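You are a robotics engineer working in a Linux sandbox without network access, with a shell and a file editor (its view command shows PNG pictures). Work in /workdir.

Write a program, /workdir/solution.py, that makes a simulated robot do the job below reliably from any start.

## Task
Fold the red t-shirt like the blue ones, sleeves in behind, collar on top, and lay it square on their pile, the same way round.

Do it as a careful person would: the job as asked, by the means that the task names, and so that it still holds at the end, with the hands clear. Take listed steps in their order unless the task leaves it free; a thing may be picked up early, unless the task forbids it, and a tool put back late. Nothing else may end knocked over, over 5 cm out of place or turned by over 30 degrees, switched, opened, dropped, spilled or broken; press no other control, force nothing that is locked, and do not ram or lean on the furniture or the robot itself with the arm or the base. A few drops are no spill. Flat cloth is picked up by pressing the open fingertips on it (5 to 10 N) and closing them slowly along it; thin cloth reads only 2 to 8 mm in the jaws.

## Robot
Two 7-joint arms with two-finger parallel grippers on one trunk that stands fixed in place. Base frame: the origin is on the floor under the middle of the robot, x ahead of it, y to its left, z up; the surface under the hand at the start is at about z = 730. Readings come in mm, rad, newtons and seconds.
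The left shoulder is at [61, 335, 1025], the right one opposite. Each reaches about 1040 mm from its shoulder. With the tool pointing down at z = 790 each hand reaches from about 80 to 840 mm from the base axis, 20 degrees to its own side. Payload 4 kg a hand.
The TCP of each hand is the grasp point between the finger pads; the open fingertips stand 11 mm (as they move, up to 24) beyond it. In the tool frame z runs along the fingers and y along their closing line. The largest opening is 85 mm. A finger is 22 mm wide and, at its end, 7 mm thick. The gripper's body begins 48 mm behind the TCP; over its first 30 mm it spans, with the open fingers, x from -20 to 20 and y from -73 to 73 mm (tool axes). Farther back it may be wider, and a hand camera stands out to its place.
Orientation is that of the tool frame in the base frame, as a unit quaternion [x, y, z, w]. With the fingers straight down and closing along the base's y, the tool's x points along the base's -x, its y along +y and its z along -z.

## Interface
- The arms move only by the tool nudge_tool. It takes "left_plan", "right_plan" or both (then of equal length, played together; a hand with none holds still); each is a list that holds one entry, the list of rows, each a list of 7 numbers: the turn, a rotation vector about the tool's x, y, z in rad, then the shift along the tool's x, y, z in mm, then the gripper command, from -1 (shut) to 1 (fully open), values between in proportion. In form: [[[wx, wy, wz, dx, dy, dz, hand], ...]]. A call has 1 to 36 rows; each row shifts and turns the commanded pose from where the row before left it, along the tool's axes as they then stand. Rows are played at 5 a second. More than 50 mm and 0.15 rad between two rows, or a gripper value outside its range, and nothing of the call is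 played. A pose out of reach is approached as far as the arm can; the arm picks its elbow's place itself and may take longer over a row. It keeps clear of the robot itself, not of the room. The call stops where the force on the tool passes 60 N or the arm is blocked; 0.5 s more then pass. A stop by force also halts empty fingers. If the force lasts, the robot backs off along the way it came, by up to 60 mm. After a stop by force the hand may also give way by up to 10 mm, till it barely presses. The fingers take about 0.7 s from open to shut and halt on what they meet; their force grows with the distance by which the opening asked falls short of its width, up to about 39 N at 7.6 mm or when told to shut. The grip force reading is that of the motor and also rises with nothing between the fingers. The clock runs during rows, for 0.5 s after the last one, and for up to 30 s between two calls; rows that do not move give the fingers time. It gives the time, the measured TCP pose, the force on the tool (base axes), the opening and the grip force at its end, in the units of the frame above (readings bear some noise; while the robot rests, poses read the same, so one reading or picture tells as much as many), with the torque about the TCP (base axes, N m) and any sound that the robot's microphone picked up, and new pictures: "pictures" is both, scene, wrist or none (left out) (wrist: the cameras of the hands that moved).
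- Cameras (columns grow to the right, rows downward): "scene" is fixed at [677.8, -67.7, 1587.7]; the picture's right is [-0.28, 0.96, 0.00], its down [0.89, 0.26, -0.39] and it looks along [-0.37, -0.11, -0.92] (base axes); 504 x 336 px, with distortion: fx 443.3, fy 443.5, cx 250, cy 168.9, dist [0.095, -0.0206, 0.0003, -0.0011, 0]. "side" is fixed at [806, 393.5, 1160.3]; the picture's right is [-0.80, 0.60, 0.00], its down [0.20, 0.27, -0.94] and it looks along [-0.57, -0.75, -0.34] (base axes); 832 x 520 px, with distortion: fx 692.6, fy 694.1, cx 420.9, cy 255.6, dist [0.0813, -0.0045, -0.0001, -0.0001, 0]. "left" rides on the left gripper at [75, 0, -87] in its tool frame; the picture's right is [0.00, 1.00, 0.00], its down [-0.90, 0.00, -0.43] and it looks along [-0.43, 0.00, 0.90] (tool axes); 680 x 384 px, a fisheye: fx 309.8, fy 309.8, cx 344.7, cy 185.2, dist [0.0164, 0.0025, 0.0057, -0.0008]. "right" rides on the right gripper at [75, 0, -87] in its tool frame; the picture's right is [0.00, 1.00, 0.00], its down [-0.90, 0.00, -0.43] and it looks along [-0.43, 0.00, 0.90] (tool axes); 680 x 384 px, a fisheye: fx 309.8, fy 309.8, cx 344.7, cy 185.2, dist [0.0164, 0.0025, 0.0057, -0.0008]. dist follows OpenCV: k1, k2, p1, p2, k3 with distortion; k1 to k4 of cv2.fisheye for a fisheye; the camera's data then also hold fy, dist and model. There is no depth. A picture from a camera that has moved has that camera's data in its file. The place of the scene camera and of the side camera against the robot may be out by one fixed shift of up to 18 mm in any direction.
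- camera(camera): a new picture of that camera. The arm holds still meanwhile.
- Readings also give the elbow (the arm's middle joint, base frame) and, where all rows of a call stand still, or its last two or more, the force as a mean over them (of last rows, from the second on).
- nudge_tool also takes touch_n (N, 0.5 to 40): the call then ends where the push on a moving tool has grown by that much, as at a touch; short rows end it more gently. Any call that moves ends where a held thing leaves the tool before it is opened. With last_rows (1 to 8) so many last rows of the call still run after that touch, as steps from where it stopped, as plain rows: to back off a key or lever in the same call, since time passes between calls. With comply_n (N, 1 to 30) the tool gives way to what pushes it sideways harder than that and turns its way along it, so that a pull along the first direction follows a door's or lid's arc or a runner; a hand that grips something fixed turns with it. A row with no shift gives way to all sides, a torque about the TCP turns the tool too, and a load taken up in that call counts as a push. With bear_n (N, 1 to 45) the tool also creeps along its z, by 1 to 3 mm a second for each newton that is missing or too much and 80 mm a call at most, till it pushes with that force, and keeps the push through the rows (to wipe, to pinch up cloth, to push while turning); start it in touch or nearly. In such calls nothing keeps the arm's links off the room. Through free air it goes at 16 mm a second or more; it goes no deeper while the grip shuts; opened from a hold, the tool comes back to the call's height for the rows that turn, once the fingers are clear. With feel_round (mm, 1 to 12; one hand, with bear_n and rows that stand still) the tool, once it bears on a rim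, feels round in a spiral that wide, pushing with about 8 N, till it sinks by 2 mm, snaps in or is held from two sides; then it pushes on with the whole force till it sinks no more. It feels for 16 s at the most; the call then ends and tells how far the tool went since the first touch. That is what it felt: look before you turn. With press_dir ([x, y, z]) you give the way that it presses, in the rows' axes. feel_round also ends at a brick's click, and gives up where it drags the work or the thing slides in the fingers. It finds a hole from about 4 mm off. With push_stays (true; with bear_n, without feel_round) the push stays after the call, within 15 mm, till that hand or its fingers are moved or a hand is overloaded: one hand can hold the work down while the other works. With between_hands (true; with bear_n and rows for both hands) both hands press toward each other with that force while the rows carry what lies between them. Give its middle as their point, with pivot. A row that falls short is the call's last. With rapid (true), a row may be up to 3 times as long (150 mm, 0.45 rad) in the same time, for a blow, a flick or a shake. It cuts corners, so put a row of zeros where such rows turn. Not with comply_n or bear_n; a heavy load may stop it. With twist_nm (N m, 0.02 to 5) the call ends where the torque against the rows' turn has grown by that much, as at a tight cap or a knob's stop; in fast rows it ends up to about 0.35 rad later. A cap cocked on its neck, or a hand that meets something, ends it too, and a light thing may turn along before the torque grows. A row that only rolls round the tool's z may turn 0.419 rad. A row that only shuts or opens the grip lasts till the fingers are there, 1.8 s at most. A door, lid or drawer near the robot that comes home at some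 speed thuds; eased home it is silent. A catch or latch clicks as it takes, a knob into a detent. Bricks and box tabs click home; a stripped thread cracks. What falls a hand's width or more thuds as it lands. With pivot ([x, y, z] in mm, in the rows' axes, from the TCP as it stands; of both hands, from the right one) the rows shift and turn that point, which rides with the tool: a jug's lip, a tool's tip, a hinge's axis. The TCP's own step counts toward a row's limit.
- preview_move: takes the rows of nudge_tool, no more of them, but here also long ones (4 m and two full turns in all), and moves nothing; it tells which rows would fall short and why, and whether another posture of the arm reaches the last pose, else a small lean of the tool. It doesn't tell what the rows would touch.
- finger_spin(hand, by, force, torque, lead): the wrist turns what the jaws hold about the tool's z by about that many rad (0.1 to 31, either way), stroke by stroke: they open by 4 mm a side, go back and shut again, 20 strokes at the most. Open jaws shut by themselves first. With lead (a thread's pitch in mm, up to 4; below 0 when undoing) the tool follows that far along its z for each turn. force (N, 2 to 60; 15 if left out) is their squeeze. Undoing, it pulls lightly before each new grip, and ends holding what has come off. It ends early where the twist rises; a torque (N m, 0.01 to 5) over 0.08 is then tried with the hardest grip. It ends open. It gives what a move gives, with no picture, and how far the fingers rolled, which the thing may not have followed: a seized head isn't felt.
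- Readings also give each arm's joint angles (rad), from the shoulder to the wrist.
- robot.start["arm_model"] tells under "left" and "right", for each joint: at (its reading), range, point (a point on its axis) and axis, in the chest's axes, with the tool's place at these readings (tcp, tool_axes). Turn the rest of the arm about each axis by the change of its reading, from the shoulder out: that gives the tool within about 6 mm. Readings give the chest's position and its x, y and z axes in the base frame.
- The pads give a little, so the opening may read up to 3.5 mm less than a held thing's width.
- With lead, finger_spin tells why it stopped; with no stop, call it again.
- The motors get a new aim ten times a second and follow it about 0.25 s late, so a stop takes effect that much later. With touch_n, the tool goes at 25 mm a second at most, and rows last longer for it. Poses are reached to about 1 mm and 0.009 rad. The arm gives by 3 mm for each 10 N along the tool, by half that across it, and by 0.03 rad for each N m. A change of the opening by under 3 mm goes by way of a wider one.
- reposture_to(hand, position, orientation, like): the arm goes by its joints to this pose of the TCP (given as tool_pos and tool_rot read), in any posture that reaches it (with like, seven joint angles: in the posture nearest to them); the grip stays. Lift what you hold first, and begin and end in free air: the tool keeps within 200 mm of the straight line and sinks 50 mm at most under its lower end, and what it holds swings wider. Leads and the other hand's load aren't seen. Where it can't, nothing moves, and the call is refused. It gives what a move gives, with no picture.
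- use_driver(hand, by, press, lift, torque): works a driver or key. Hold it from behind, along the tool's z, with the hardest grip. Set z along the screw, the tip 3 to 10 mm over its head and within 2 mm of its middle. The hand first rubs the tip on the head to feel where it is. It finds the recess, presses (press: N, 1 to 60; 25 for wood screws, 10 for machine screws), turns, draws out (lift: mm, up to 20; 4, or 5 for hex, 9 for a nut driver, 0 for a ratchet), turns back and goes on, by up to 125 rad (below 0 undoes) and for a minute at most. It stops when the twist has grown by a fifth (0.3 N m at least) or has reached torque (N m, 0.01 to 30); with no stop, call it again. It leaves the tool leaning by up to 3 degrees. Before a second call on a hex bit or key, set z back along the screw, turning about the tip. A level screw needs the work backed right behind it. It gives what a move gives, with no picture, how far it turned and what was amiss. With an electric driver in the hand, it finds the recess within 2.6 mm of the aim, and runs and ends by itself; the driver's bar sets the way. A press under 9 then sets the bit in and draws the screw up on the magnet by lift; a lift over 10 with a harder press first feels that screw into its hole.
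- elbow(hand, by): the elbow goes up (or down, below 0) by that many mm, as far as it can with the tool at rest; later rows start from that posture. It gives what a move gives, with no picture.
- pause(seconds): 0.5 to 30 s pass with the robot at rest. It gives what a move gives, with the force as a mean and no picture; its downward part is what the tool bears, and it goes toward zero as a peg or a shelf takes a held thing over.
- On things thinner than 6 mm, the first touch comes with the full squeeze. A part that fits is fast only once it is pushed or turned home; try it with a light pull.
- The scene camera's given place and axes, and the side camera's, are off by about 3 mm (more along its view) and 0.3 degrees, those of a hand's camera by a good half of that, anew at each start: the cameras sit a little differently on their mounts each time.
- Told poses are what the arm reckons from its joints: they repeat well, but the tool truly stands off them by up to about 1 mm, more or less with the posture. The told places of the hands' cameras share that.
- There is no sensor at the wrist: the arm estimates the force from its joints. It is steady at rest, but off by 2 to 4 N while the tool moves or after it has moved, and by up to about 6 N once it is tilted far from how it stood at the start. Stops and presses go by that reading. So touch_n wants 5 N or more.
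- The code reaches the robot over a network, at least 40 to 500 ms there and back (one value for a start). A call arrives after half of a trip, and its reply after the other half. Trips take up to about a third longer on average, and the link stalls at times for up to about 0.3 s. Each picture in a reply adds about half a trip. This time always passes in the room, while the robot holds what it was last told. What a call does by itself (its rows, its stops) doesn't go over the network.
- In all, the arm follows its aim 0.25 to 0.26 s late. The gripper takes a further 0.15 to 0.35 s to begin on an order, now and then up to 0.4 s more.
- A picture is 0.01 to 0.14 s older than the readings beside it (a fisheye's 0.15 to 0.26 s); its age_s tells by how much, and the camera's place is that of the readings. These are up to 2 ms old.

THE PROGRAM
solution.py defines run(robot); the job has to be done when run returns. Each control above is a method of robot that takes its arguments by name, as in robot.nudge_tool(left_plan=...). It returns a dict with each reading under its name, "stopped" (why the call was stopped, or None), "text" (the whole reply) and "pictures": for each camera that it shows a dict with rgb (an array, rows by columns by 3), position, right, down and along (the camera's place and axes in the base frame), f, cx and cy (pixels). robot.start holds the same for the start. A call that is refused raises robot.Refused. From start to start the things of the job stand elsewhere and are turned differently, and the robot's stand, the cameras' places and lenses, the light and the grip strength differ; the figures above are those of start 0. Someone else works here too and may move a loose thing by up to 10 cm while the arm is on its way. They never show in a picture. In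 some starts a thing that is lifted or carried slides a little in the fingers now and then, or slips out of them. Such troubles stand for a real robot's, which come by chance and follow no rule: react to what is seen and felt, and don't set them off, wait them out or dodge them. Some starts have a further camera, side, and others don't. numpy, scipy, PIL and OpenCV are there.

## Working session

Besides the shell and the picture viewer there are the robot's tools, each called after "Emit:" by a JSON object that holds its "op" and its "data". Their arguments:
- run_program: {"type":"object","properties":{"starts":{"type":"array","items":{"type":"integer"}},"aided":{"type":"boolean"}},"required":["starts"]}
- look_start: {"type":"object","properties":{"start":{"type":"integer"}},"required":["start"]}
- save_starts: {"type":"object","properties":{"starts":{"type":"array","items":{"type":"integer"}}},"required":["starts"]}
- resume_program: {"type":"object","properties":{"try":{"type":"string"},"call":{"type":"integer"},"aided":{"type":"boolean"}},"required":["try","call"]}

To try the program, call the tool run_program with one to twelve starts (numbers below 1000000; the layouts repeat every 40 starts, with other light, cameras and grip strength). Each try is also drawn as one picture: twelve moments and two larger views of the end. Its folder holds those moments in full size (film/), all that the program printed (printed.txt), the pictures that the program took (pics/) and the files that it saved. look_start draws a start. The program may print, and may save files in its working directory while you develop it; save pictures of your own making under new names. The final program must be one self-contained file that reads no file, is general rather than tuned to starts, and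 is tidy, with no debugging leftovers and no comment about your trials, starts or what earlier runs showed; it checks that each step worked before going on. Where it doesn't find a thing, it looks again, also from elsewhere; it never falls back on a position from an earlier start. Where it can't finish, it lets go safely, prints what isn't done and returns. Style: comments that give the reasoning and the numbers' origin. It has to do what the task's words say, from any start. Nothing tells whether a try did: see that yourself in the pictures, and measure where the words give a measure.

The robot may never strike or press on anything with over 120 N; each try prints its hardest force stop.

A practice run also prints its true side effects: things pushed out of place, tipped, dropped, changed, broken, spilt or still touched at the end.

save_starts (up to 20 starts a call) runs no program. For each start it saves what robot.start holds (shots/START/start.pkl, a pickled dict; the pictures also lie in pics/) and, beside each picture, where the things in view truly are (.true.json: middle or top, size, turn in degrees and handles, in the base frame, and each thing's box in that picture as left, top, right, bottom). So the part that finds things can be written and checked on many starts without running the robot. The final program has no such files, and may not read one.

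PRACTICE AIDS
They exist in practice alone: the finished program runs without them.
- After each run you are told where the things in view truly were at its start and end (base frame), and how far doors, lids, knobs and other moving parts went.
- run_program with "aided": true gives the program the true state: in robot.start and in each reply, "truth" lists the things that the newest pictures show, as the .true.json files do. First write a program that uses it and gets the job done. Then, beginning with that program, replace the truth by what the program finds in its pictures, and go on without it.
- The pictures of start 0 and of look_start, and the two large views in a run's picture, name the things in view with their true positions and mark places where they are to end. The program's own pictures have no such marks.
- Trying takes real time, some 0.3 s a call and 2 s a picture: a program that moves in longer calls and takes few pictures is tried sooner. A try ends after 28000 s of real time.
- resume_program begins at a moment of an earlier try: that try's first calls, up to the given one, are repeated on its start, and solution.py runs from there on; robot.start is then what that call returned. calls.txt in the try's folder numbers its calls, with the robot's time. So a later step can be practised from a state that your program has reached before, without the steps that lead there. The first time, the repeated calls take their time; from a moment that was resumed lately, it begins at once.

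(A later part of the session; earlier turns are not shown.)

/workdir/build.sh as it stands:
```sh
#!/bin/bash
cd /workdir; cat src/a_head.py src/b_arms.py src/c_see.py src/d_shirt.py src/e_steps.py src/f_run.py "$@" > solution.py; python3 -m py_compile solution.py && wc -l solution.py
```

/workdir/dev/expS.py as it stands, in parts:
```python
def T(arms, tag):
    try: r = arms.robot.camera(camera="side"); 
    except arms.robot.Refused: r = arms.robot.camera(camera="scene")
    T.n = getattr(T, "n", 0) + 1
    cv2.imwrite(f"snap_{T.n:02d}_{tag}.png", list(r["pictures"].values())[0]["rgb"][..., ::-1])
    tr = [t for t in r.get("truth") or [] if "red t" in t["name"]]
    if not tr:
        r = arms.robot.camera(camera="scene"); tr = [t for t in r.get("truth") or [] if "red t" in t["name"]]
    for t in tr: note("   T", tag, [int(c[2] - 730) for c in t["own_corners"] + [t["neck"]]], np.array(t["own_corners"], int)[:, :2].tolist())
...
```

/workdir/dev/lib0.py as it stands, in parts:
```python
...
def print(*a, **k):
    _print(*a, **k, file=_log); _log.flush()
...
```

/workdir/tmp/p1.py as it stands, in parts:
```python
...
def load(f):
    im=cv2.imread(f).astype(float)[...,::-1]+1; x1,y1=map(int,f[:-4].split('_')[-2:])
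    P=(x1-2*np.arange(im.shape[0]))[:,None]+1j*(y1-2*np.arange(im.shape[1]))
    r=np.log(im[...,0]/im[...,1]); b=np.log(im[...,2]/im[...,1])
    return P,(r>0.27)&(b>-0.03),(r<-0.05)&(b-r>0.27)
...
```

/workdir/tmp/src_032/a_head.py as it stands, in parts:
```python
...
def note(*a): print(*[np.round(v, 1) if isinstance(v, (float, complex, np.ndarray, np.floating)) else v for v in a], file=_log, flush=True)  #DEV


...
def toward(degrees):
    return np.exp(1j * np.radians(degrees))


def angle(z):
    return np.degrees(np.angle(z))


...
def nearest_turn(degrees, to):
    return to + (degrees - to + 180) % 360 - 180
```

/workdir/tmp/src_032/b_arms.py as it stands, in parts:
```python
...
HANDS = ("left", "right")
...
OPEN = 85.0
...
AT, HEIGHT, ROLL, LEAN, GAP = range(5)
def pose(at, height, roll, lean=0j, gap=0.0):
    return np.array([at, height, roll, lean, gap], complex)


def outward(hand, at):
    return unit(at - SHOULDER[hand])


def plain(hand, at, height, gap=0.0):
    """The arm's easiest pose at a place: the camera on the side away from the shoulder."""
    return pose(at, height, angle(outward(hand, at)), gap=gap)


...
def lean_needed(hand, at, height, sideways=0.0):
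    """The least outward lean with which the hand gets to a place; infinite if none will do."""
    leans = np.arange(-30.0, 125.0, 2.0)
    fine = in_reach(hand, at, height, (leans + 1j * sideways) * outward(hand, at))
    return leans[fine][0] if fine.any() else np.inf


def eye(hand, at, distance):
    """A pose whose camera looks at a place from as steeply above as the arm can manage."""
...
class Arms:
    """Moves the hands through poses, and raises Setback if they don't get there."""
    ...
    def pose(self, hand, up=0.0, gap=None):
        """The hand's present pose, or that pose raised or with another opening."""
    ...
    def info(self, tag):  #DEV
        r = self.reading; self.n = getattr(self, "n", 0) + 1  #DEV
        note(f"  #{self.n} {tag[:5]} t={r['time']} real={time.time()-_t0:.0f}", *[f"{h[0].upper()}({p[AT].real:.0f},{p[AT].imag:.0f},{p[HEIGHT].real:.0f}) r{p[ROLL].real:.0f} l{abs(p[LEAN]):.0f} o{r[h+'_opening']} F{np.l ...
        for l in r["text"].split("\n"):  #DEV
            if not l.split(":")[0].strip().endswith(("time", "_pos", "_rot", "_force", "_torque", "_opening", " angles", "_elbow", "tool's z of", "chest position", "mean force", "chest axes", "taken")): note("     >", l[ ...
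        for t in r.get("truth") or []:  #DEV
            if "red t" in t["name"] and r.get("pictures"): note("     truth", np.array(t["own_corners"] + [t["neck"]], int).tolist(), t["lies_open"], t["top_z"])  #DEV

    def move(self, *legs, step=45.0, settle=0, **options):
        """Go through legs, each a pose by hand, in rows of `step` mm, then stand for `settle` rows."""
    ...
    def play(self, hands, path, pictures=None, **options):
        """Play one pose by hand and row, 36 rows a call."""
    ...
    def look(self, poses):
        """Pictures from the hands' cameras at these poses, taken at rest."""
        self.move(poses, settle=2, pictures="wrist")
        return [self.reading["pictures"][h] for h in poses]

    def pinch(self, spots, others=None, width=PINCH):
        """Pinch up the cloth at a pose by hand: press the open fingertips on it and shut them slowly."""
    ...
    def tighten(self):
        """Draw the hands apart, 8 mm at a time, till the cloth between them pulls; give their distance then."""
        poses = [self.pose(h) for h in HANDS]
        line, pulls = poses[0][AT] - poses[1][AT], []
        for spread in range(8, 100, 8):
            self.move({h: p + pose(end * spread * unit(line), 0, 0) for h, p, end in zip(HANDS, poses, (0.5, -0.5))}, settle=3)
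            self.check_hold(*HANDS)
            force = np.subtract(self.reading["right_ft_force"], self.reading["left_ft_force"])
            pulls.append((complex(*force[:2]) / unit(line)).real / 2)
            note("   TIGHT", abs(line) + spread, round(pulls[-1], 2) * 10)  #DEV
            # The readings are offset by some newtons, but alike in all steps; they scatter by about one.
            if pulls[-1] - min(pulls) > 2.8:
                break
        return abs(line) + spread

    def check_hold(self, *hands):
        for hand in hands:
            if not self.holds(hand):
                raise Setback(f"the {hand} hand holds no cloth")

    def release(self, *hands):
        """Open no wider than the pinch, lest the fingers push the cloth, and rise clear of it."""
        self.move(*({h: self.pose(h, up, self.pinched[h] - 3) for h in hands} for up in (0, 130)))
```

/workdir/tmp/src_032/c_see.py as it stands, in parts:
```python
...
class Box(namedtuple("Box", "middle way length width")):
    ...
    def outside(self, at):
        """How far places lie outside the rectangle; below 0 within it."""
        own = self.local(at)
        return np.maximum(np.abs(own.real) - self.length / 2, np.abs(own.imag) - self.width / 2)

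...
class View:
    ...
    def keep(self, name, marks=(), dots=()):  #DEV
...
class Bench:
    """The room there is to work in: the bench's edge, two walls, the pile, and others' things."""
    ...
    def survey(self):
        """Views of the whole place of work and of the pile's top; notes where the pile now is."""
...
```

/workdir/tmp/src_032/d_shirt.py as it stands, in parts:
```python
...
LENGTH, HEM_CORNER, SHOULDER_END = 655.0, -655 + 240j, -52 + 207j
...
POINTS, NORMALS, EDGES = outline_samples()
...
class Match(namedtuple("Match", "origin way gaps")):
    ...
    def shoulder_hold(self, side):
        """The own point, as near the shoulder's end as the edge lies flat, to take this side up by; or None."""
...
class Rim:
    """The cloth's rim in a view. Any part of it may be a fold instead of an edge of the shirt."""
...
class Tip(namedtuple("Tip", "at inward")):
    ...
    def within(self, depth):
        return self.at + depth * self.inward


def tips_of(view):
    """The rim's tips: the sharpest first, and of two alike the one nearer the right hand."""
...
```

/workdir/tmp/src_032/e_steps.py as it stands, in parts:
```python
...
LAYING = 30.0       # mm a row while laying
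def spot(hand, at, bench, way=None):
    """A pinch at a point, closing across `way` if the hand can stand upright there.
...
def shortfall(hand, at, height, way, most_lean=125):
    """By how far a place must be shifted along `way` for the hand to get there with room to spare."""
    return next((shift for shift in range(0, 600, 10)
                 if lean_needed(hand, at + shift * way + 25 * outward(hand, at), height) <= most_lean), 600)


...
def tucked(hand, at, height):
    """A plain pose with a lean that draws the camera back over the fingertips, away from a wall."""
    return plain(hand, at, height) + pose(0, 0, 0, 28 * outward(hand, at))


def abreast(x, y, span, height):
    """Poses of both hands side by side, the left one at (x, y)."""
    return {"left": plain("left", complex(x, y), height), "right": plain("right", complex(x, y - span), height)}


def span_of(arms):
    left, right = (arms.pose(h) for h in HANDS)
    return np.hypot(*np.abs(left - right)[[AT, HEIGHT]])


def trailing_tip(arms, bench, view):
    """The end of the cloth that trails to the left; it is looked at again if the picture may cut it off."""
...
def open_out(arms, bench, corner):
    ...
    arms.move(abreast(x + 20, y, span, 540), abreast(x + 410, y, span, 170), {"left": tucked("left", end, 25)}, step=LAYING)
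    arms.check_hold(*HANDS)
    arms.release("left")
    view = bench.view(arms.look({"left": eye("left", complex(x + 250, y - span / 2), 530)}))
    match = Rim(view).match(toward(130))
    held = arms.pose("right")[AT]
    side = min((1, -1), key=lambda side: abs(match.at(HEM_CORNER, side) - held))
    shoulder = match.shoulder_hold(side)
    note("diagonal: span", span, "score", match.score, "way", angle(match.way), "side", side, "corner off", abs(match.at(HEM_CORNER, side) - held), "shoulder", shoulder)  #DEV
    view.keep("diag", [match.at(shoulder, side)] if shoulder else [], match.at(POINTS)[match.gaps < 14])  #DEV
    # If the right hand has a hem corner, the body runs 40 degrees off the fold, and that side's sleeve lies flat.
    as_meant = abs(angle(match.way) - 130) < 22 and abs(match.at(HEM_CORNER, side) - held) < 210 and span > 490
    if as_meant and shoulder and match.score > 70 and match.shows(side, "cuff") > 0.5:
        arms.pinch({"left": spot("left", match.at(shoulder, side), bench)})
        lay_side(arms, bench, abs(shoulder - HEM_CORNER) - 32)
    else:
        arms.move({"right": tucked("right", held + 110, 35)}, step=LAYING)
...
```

View /workdir/tmp/good.png

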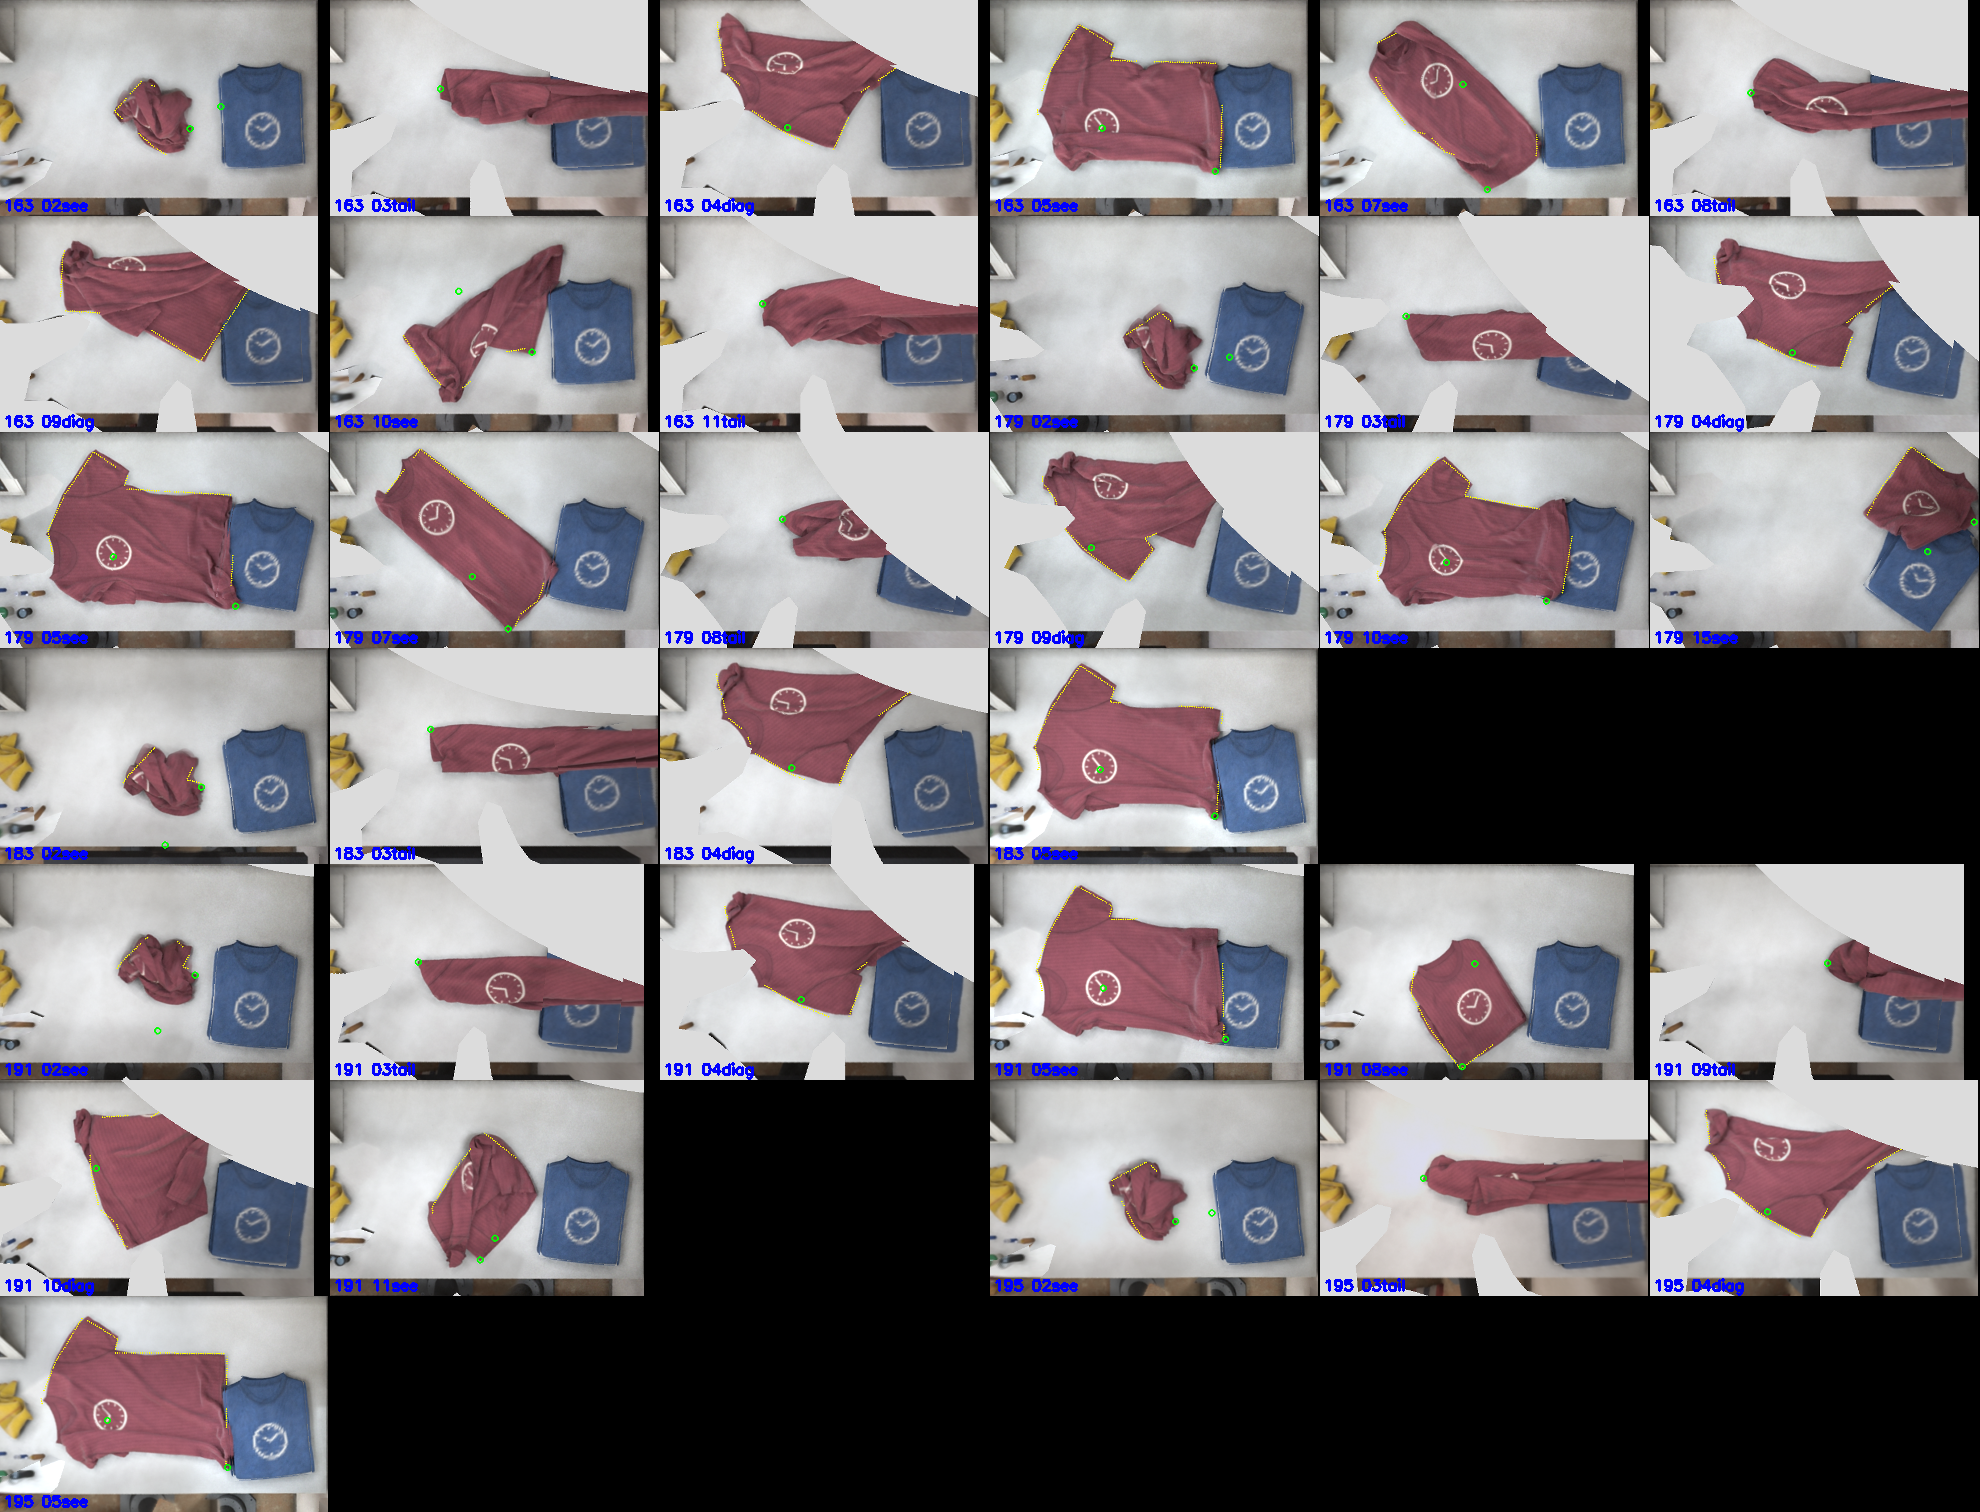

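View /workdir/tmp/bad.png

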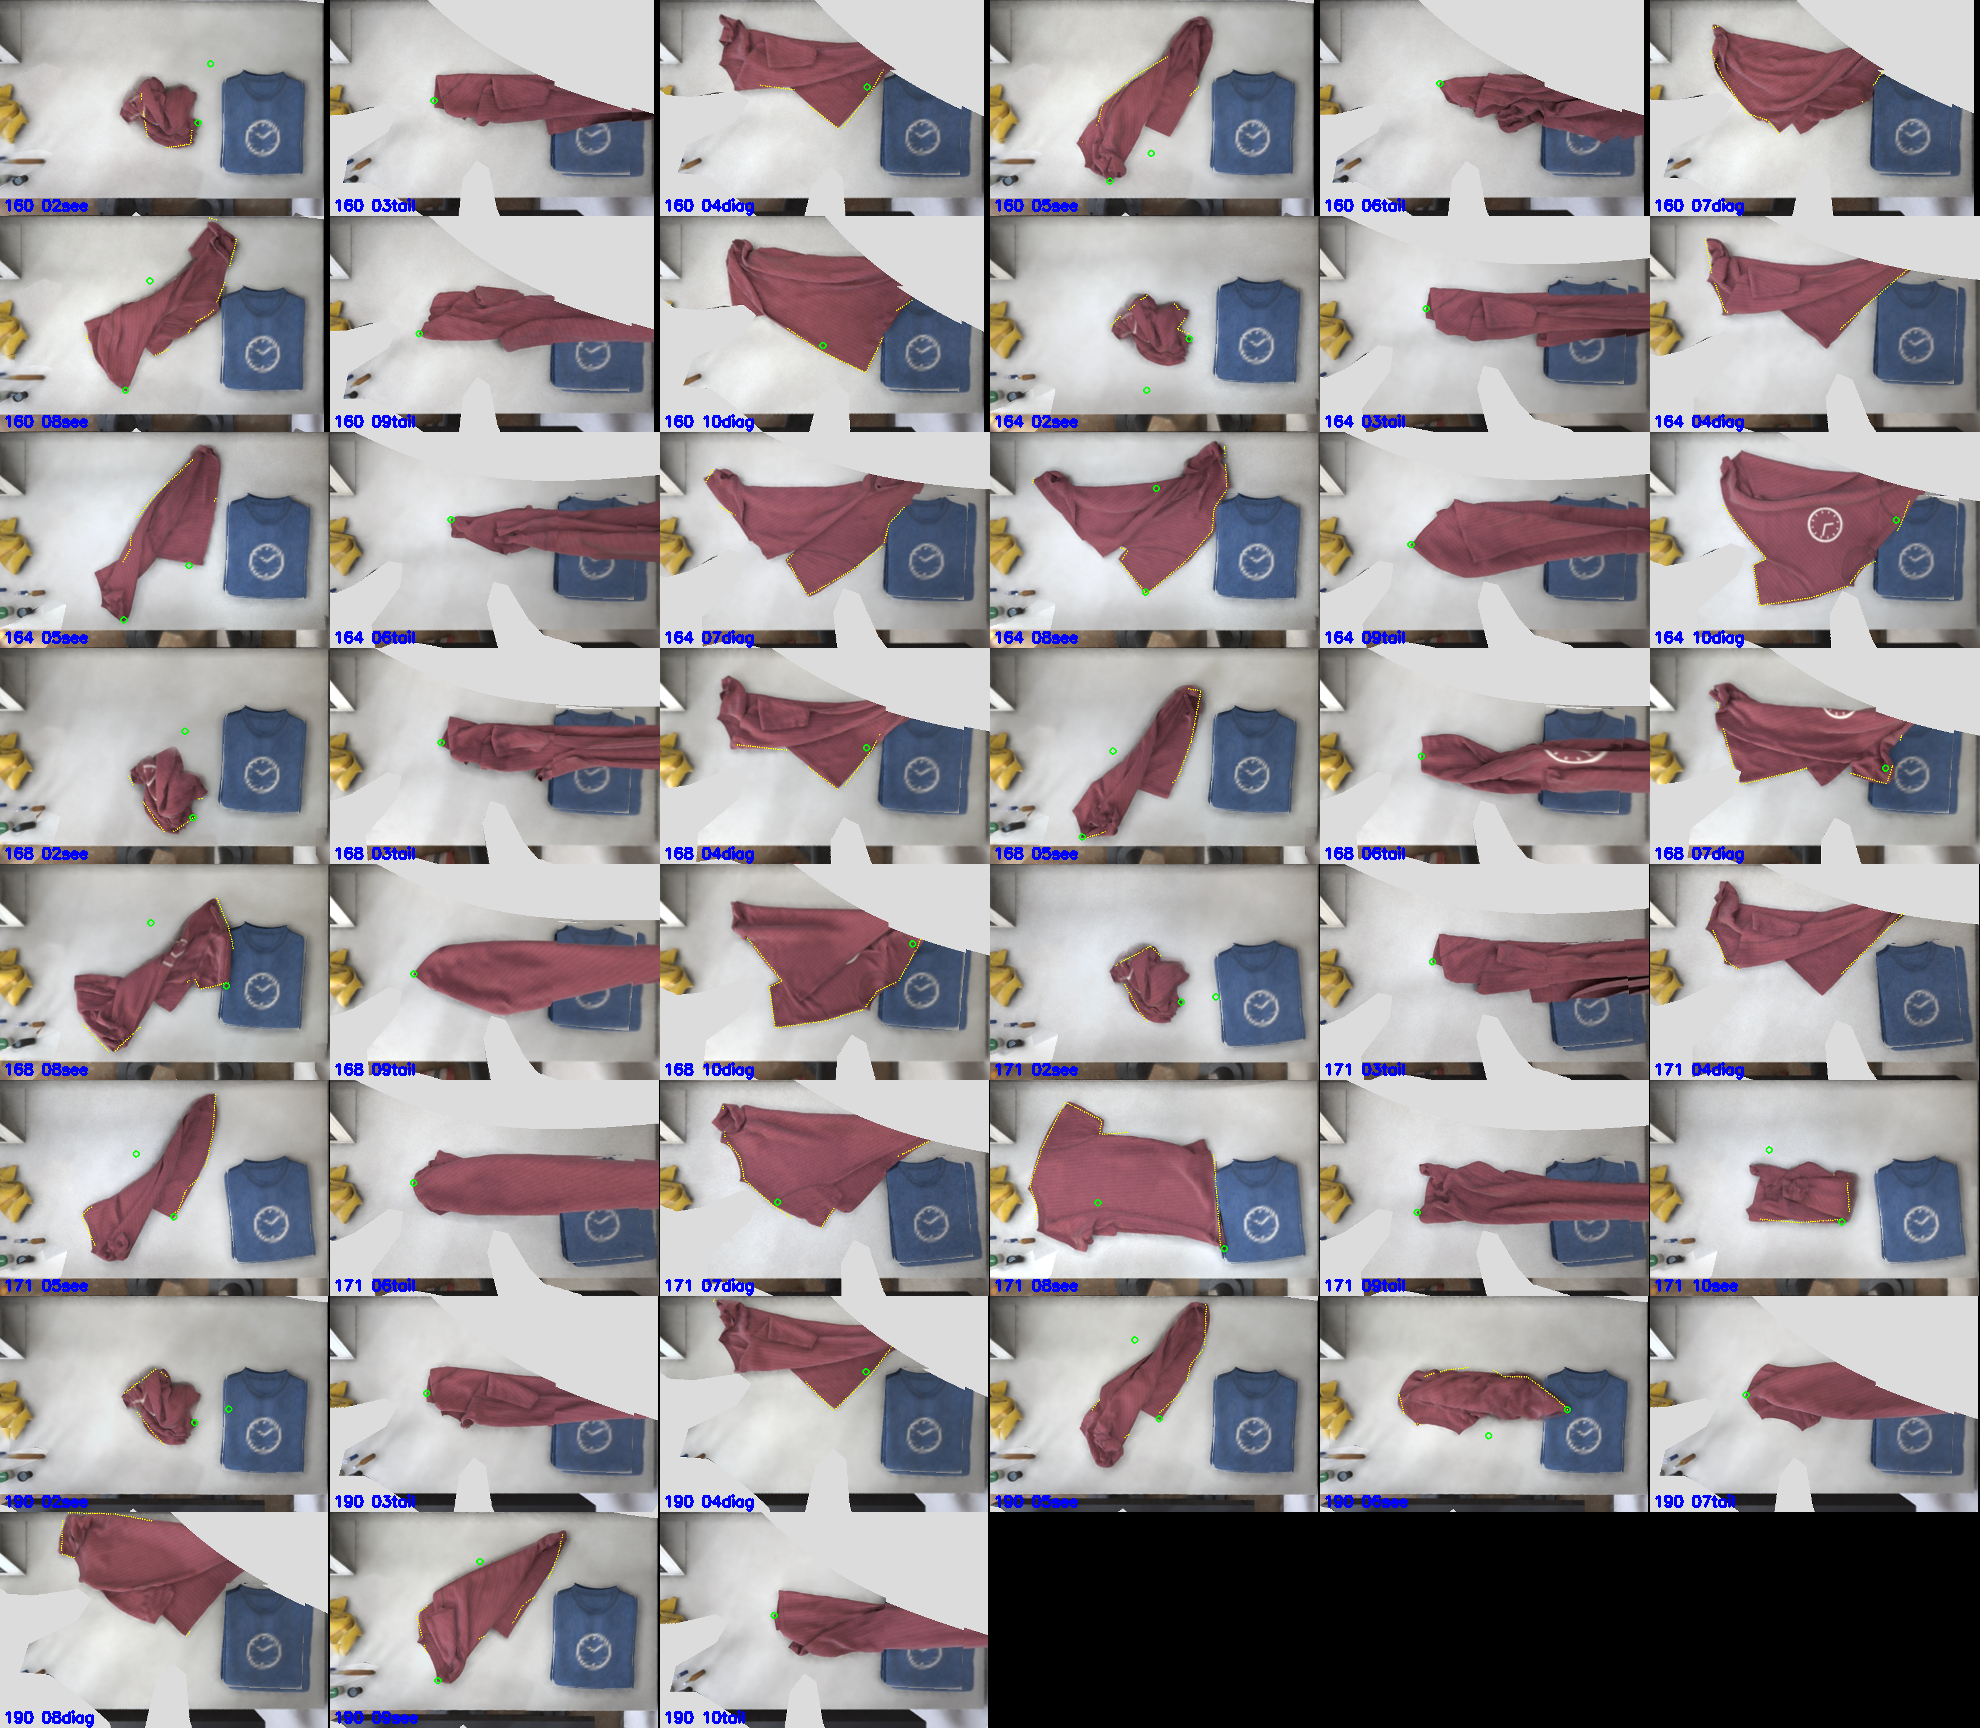

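```bash
cd /workdir; cat > tmp/r1.py <<'E'
import glob,re,sys
for run in sys.argv[1:]:
  for d in sorted(glob.glob(f'runs/{int(run):03d}_start*')):
    try: L=open(d+'/log.txt').read().split('\n')
    except: continue
    for i,l in enumerate(L):
        if l.startswith('STEP open_out'):
            out=[];res=''
            for m in L[i+1:]:
                if m.startswith(('STEP','SETBACK')): break
                g=re.search(r'R\((-?\d+),(-?\d+),(-?\d+)\) r(-?\d+) l(\d+) o([\d.]+)',m)
                if g and len(out)<4: out.append(g.groups())
                if m.startswith('diagonal'): res=m[9:90]
                if m.startswith('pass_on'): res='PASS '+res
            print(d[5:],' | '.join(f'{o[0]},{o[1]},{o[2]} r{o[3]} l{o[4]} o{o[5]}' for o in out[1:]),'=>',res)
E
python3 tmp/r1.py 32
```

```text
032_start160 516,-229,4 r102 l0 o4.0 | 569,151,807 r44 l75 o4.0 | 568,-452,338 r-13 l7 o3.5 => PASS  span 617.5 score 57.4 way -96.8 side -1 corner off 705.6 shoulder (-71.2+200.2j)
032_start160 324,36,8 r0 l0 o6.8 | 569,147,810 r43 l76 o4.0 | 569,-453,340 r-13 l8 o3.5 => PASS  span 578.5 score 58.7 way 146.0 side 1 corner off 237.4 shoulder None
032_start160 345,17,4 r11 l0 o3.5 | 567,149,810 r43 l76 o2.9 | 569,-454,341 r-13 l8 o2.9 => PASS  span 664.9 score 64.1 way 123.4 side 1 corner off 188.9 shoulder (-71.2+200.2j)
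032_start163 494,-123,4 r101 l1 o4.3 | 571,229,808 r48 l81 o4.0 | 564,-374,337 r-5 l13 o4.0 =>  span 599.9 score 93.4 way 124.1 side 1 corner off 138.2 shoulder (-71.2+200.2j)
032_start163 293,-55,4 r-9 l0 o4.0 | 569,224,809 r48 l82 o4.0 | 564,-377,342 r-5 l12 o4.0 => PASS  span 634.1 score 70.4 way 56.1 side -1 corner off 138.1 shoulder None
032_start163 480,-169,4 r33 l0 o2.0 | 567,224,811 r48 l82 o2.0 | 569,-376,339 r-4 l14 o2.0 => PASS  span 625.7 score 58.0 way 136.7 side 1 corner off 154.7 shoulder None
032_start164 512,-18,4 r109 l0 o4.4 | 564,367,807 r54 l98 o4.1 | 564,-236,340 r11 l30 o3.7 => PASS  span 612.8 score 52.2 way 131.4 side 1 corner off 142.1 shoulder None
032_start164 295,240,6 r12 l0 o3.1 | 569,362,809 r54 l98 o3.1 | 566,-236,339 r11 l30 o3.1 => PASS  span 572.4 score 101.1 way -119.5 side 1 corner off 590.6 shoulder None
032_start164 396,126,3 r-8 l0 o3.7 | 566,365,808 r54 l98 o3.1 | 562,-238,341 r11 l30 o3.1 => PASS  span 661.2 score 126.0 way -140.6 side 1 corner off 517.8 shoulder (-71.2+200.2j
032_start168 407,-46,5 r68 l1 o6.9 | 621,313,806 r49 l95 o5.9 | 613,-293,342 r4 l28 o5.9 => PASS  span 602.5 score 58.2 way -96.2 side -1 corner off 695.6 shoulder (-71.2+200.2j)
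032_start168 341,289,4 r142 l0 o5.6 | 615,309,808 r49 l96 o2.6 | 615,-292,339 r4 l26 o2.6 => PASS  span 629.0 score 68.5 way -75.9 side -1 corner off 600.7 shoulder (-135.9+308.7j
032_start168 493,24,4 r3 l1 o3.3 | 619,312,806 r49 l96 o3.3 | 615,-294,342 r5 l28 o3.3 => PASS  span 684.1 score 129.1 way -141.1 side 1 corner off 567.6 shoulder (-71.2+200.2j
032_start171 461,9,5 r91 l1 o5.8 | 570,364,806 r54 l97 o4.0 | 563,-239,340 r11 l29 o3.6 => PASS  span 596.5 score 46.1 way 134.6 side 1 corner off 160.7 shoulder None
032_start171 478,64,4 r18 l1 o2.2 | 567,360,809 r54 l98 o2.2 | 563,-242,343 r11 l28 o2.2 =>  span 684.2 score 75.3 way 115.8 side 1 corner off 47.2 shoulder (-71.2+200.2j)
032_start171 723,-75,4 r-25 l0 o6.1 | 567,363,808 r54 l98 o3.2 | 561,-239,341 r11 l30 o3.2 => 
032_start171 457,3,9 r33 l1 o7.2 | 566,364,808 r54 l97 o2.9 | 562,-239,341 r11 l30 o2.5 => PASS  span 379.8 score 58.5 way -125.5 side 1 corner off 499.1 shoulder (-71.2+200.2j)
032_start174 540,-493,4 r-60 l0 o4.4 | 620,-88,808 r24 l67 o4.1 | 618,-687,341 r-32 l10 o3.7 => PASS  span 664.6 score 67.3 way 123.7 side 1 corner off 81.6 shoulder (-71.2+200.2j)
032_start174 448,-365,5 r41 l0 o3.1 | 618,-87,810 r24 l68 o2.7 | 616,-686,339 r-32 l10 o2.7 => PASS  span 584.9 score 85.3 way -1.8 side -1 corner off 398.4 shoulder None
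032_start174 397,-490,4 r41 l1 o4.1 | 620,-87,810 r24 l68 o3.7 | 618,-686,338 r-32 l10 o3.7 =>  span 695.2 score 121.6 way 132.9 side 1 corner off 109.2 shoulder (-71.2+200.2j)
032_start179 415,-536,5 r-92 l1 o6.0 | 570,-141,811 r21 l64 o3.2 | 565,-740,341 r-39 l8 o3.2 =>  span 674.9 score 85.8 way 129.2 side 1 corner off 95.6 shoulder (-71.2+200.2j)
032_start179 276,-458,6 r-1 l0 o6.0 | 571,-144,811 r21 l64 o3.6 | 567,-737,338 r-39 l8 o3.6 =>  span 558.1 score 92.8 way 112.2 side 1 corner off 123.6 shoulder (-71.2+200.2j)
032_start180 408,-399,5 r-73 l0 o4.7 | 519,-11,811 r35 l66 o3.9 | 519,-612,343 r-31 l0 o3.6 => PASS  span 646.9 score 77.4 way 148.9 side 1 corner off 215.4 shoulder (-66+188.1j)
032_start180 478,-337,6 r19 l0 o2.1 | 524,-11,811 r35 l66 o2.1 | 517,-609,341 r-31 l0 o1.6 => PASS  span 691.7 score 64.9 way 121.3 side 1 corner off 62.6 shoulder (-71.2+200.2j)
032_start180 320,-115,6 r-10 l0 o3.1 | 520,-8,811 r36 l66 o2.3 | 517,-609,338 r-31 l0 o2.3 => PASS  span 626.6 score 92.5 way -118.2 side 1 corner off 655.3 shoulder None
032_start183 407,-76,4 r110 l1 o4.1 | 519,321,807 r55 l85 o4.1 | 518,-287,338 r6 l13 o4.1 =>  span 635.2 score 84.3 way 127.4 side 1 corner off 107.1 shoulder (-71.2+200.2j)
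032_start190 452,-203,5 r94 l0 o8.6 | 517,162,810 r47 l74 o3.1 | 517,-438,338 r-13 l4 o3.1 => PASS  span 638.3 score 59.5 way -105.0 side -1 corner off 714.9 shoulder (-71.2+200.2j
032_start190 477,-122,5 r10 l0 o2.3 | 517,161,811 r47 l74 o2.0 | 517,-280,470 r3 l28 o0.0 => 
032_start190 503,-390,44 r70 l1 o4.3 | 524,164,810 r47 l73 o3.9 | 515,-438,339 r-13 l5 o3.9 => PASS  span 641.6 score 72.5 way -32.3 side -1 corner off 724.6 shoulder None
032_start190 315,82,4 r134 l0 o3.1 | 521,160,811 r47 l74 o3.1 | 520,-439,341 r-13 l6 o3.1 => PASS  span 588.2 score 79.4 way -104.9 side -1 corner off 666.4 shoulder (-71.2+200.2j
032_start191 554,-256,5 r-66 l0 o5.2 | 569,110,808 r41 l74 o4.9 | 568,-490,340 r-17 l4 o4.9 =>  span 667.5 score 76.1 way 128.1 side 1 corner off 99.6 shoulder (-71.2+200.2j)
032_start191 401,-290,10 r74 l0 o2.1 | 566,112,808 r42 l74 o2.1 | 565,-492,342 r-17 l4 o2.1 => PASS  span 427.3 score 61.0 way 124.2 side -1 corner off 295.3 shoulder (-71.2+200.2j)
032_start195 498,-24,4 r76 l0 o6.4 | 614,308,811 r49 l96 o5.9 | 614,-293,341 r5 l26 o4.5 =>  span 622.0 score 94.4 way 119.6 side 1 corner off 97.1 shoulder (-71.2+200.2j)
```

```bash
cd /workdir; ls runs/033_start160 runs/033_start160/pics | head -30; python3 - <<'E'
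import json,glob
for s in (160,164,168,171,190,137):
    f=sorted(glob.glob(f'/workdir/runs/033_start{s}/pics/*left.json'))[0]
    j=json.load(open(f)); print(s,j.get('f'),j.get('cx'),j.get('cy'), any('side' in p for p in glob.glob(f'/workdir/runs/033_start{s}/pics/*')))
E
cat tmp/ed.py
```

```text
runs/033_start160:
calls.txt
film
film.png
log.txt
pics
printed.txt
snap_01_hang.png
snap_02_y.png
snap_03_x.png
solution.py
top_01wide_1120_800.png
top_02see_946_458.png

runs/033_start160/pics:
000_left.json
000_left.png
000_right.json
000_right.png
000_scene.json
000_scene.png
000_side.json
000_side.png
005_left.json
005_left.png
005_right.json
005_right.png
006_left.json
006_left.png
006_right.json
160 309.8 344.7 185.2 True
164 309.8 344.7 185.2 True
168 309.8 344.7 185.2 True
171 309.8 344.7 185.2 True
190 309.8 344.7 185.2 True
137 309.8 344.7 185.2 True
def sub(f,a,b):
    s=open(f).read(); assert s.count(a)==1,(f,a,s.count(a)); open(f,'w').write(s.replace(a,b))
def between(f,a,b,new):
    s=open(f).read(); i=s.index(a); j=s.index(b,i); open(f,'w').write(s[:i]+new+s[j:])
A,B,C,D,E,F=['/workdir/src/'+n+'.py' for n in ('a_head','b_arms','c_see','d_shirt','e_steps','f_run')]
```

```bash
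cd /workdir; python3 - <<'E'
import json,glob
for s in (160,164,168,171,190,137):
    j=json.load(open(f'/workdir/runs/033_start{s}/pics/000_scene.json')); print(s,j.get('f'),j.get('cx'),j.get('position'))
for s in (0,4,8,11,30,17):
    for f in glob.glob(f'/workdir/shots/{s}/pics/*scene.json')[:1]:
        j=json.load(open(f)); print(s,j.get('f'),j.get('cx'),j.get('position'))
E
```

```text
160 443.3 250.0 [296.5, -230.2, 1621.7]
164 443.3 250.0 [173.7, 34.6, 1559.4]
168 443.3 250.0 [235.9, 50.6, 1578.7]
171 443.3 250.0 [364.7, 22.4, 1651.4]
190 443.3 250.0 [176.6, -116.5, 1604.9]
137 443.3 250.0 [652.7, -233.4, 1558.5]
0 443.3 250.0 [677.8, -67.7, 1587.7]
4 443.3 250.0 [640.9, 130.2, 1559.8]
8 443.3 250.0 [418.5, -78.4, 1593.0]
11 443.3 250.0 [288.4, -47.0, 1609.5]
30 443.3 250.0 [648.9, -241.5, 1606.0]
17 443.3 250.0 [678.9, -339.1, 1639.1]
```

```bash
cd /workdir; cat > dev/expT.py <<'E'
def T(arms, tag):
    try: r = arms.robot.camera(camera="side"); 
    except arms.robot.Refused: r = arms.robot.camera(camera="scene")
    T.n = getattr(T, "n", 0) + 1
    cv2.imwrite(f"snap_{T.n:02d}_{tag}.png", list(r["pictures"].values())[0]["rgb"][..., ::-1])
    tr = [t for t in r.get("truth") or [] if "red t" in t["name"]]
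    for t in tr: note("   T", tag, [int(c[2] - 730) for c in t["own_corners"] + [t["neck"]]], np.array(t["own_corners"], int)[:, :2].tolist())
def run(robot):
    arms = Arms(robot); bench = Bench(arms)
    px = float(robot.start["pictures"]["scene"]["position"][0])
    natural = any(abs(px - v) < 0.3 for v in (296.5, 173.7, 235.9, 364.7, 176.6, 652.7))
    view, top = bench.survey()
    for tip in tips_of(view):
        at = tip.within(12)
        if at.real > bench.near + 20 and bench.right + 100 < at.imag < bench.left - 110 and abs(bench.pile.outside(at)) > 25 and lean_needed("right", at, 0) < 45: break
    view.keep("see", [tip.at])
    corner = spot("right", at, bench, tip.inward)
    if not natural:
        out = angle(outward("right", at))
        corner[ROLL] = out + np.clip(nearest_turn(angle(-tip.inward) - out, 0), -145, 145)
    note("natural", natural, "inward", angle(tip.inward), "roll", corner[ROLL].real)
    try:
        hang = complex(bench.near + 320, bench.left - 150)
        hang -= 1j * shortfall("right", hang, 825, -1j)
        aside = complex(hang.real - 60, max(hang.imag, corner[AT].imag) + 340)
        arms.pinch({"right": corner}, others={"left": plain("left", aside, 370, OPEN)})
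        arms.move({"right": arms.pose("right", up=150)}, {"right": plain("right", hang, 815)}, settle=3)
        T(arms, "hang")
        pictures = arms.look({"right": plain("right", hang - 600j, 340), "left": eye("left", hang - 130j, 470)})
        arms.check_hold("right")
        tail = trailing_tip(arms, bench, bench.view(pictures[1:]))
        arms.pinch({"left": spot("left", tail.within(22), bench)})
        span = span_of(arms)
        x, y = max(bench.near + 50, 330), bench.left - 70
        arms.move({"left": arms.pose("left", up=120)}, abreast(x + 60, y, span, 610), settle=3)
        T(arms, "lift")
        pulls = []
        while span < 800:
            span += 20
            arms.move(abreast(x + 60, y, span, 610), settle=3)
            arms.check_hold(*HANDS)
            pulls.append(np.subtract(arms.reading["right_ft_force"], arms.reading["left_ft_force"])[1] / 2)
            note("   TIGHT", span, round(pulls[-1], 2) * 10)
            if pulls[-1] - min(pulls) > 2.8: break
        span -= 15
        T(arms, "taut")
        ps = [arms.pose(h) for h in HANDS]
        ps = [p + pose(e * 7.5j, 0, 0) for p, e in zip(ps, (-1, 1))]
        arms.play(list(HANDS), [[p + pose(45 * k, 0, 0) for p in ps] for k in [0, 1, 1, -1, -1, 1, 1, -1, -1, 1, 1, -1, -1, 0] + [0] * 6], rapid=True)
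        arms.check_hold(*HANDS)
        T(arms, "shake")
        end = complex(x + 480, y - 60)
        arms.move(abreast(x + 20, y, span, 540), abreast(x + 410, y, span, 170), {"left": tucked("left", end, 25)}, step=LAYING)
        arms.check_hold(*HANDS)
        arms.release("left")
        pics = arms.look({"left": eye("left", complex(x + 280, y - span / 2), 530)})
        pics += arms.look({"left": eye("left", complex(x + 50, y - span / 2 + 60), 500)})
        for view in (bench.view(pics[:1]), bench.view(pics)):
            match = Rim(view).match(toward(130))
            held = arms.pose("right")[AT]
            side = min((1, -1), key=lambda side: abs(match.at(HEM_CORNER, side) - held))
            shoulder = match.shoulder_hold(side)
            note("diagonal: span", span, "score", match.score, "way", angle(match.way), "side", side, "corner off", abs(match.at(HEM_CORNER, side) - held), "shoulder", shoulder)
        view.keep("diag", [match.at(shoulder, side)] if shoulder else [], match.at(POINTS)[match.gaps < 14])
    except Setback as why:
        note("SETBACK", why)
E
./build.sh dev/expT.py
```

```text
1308 solution.py
```

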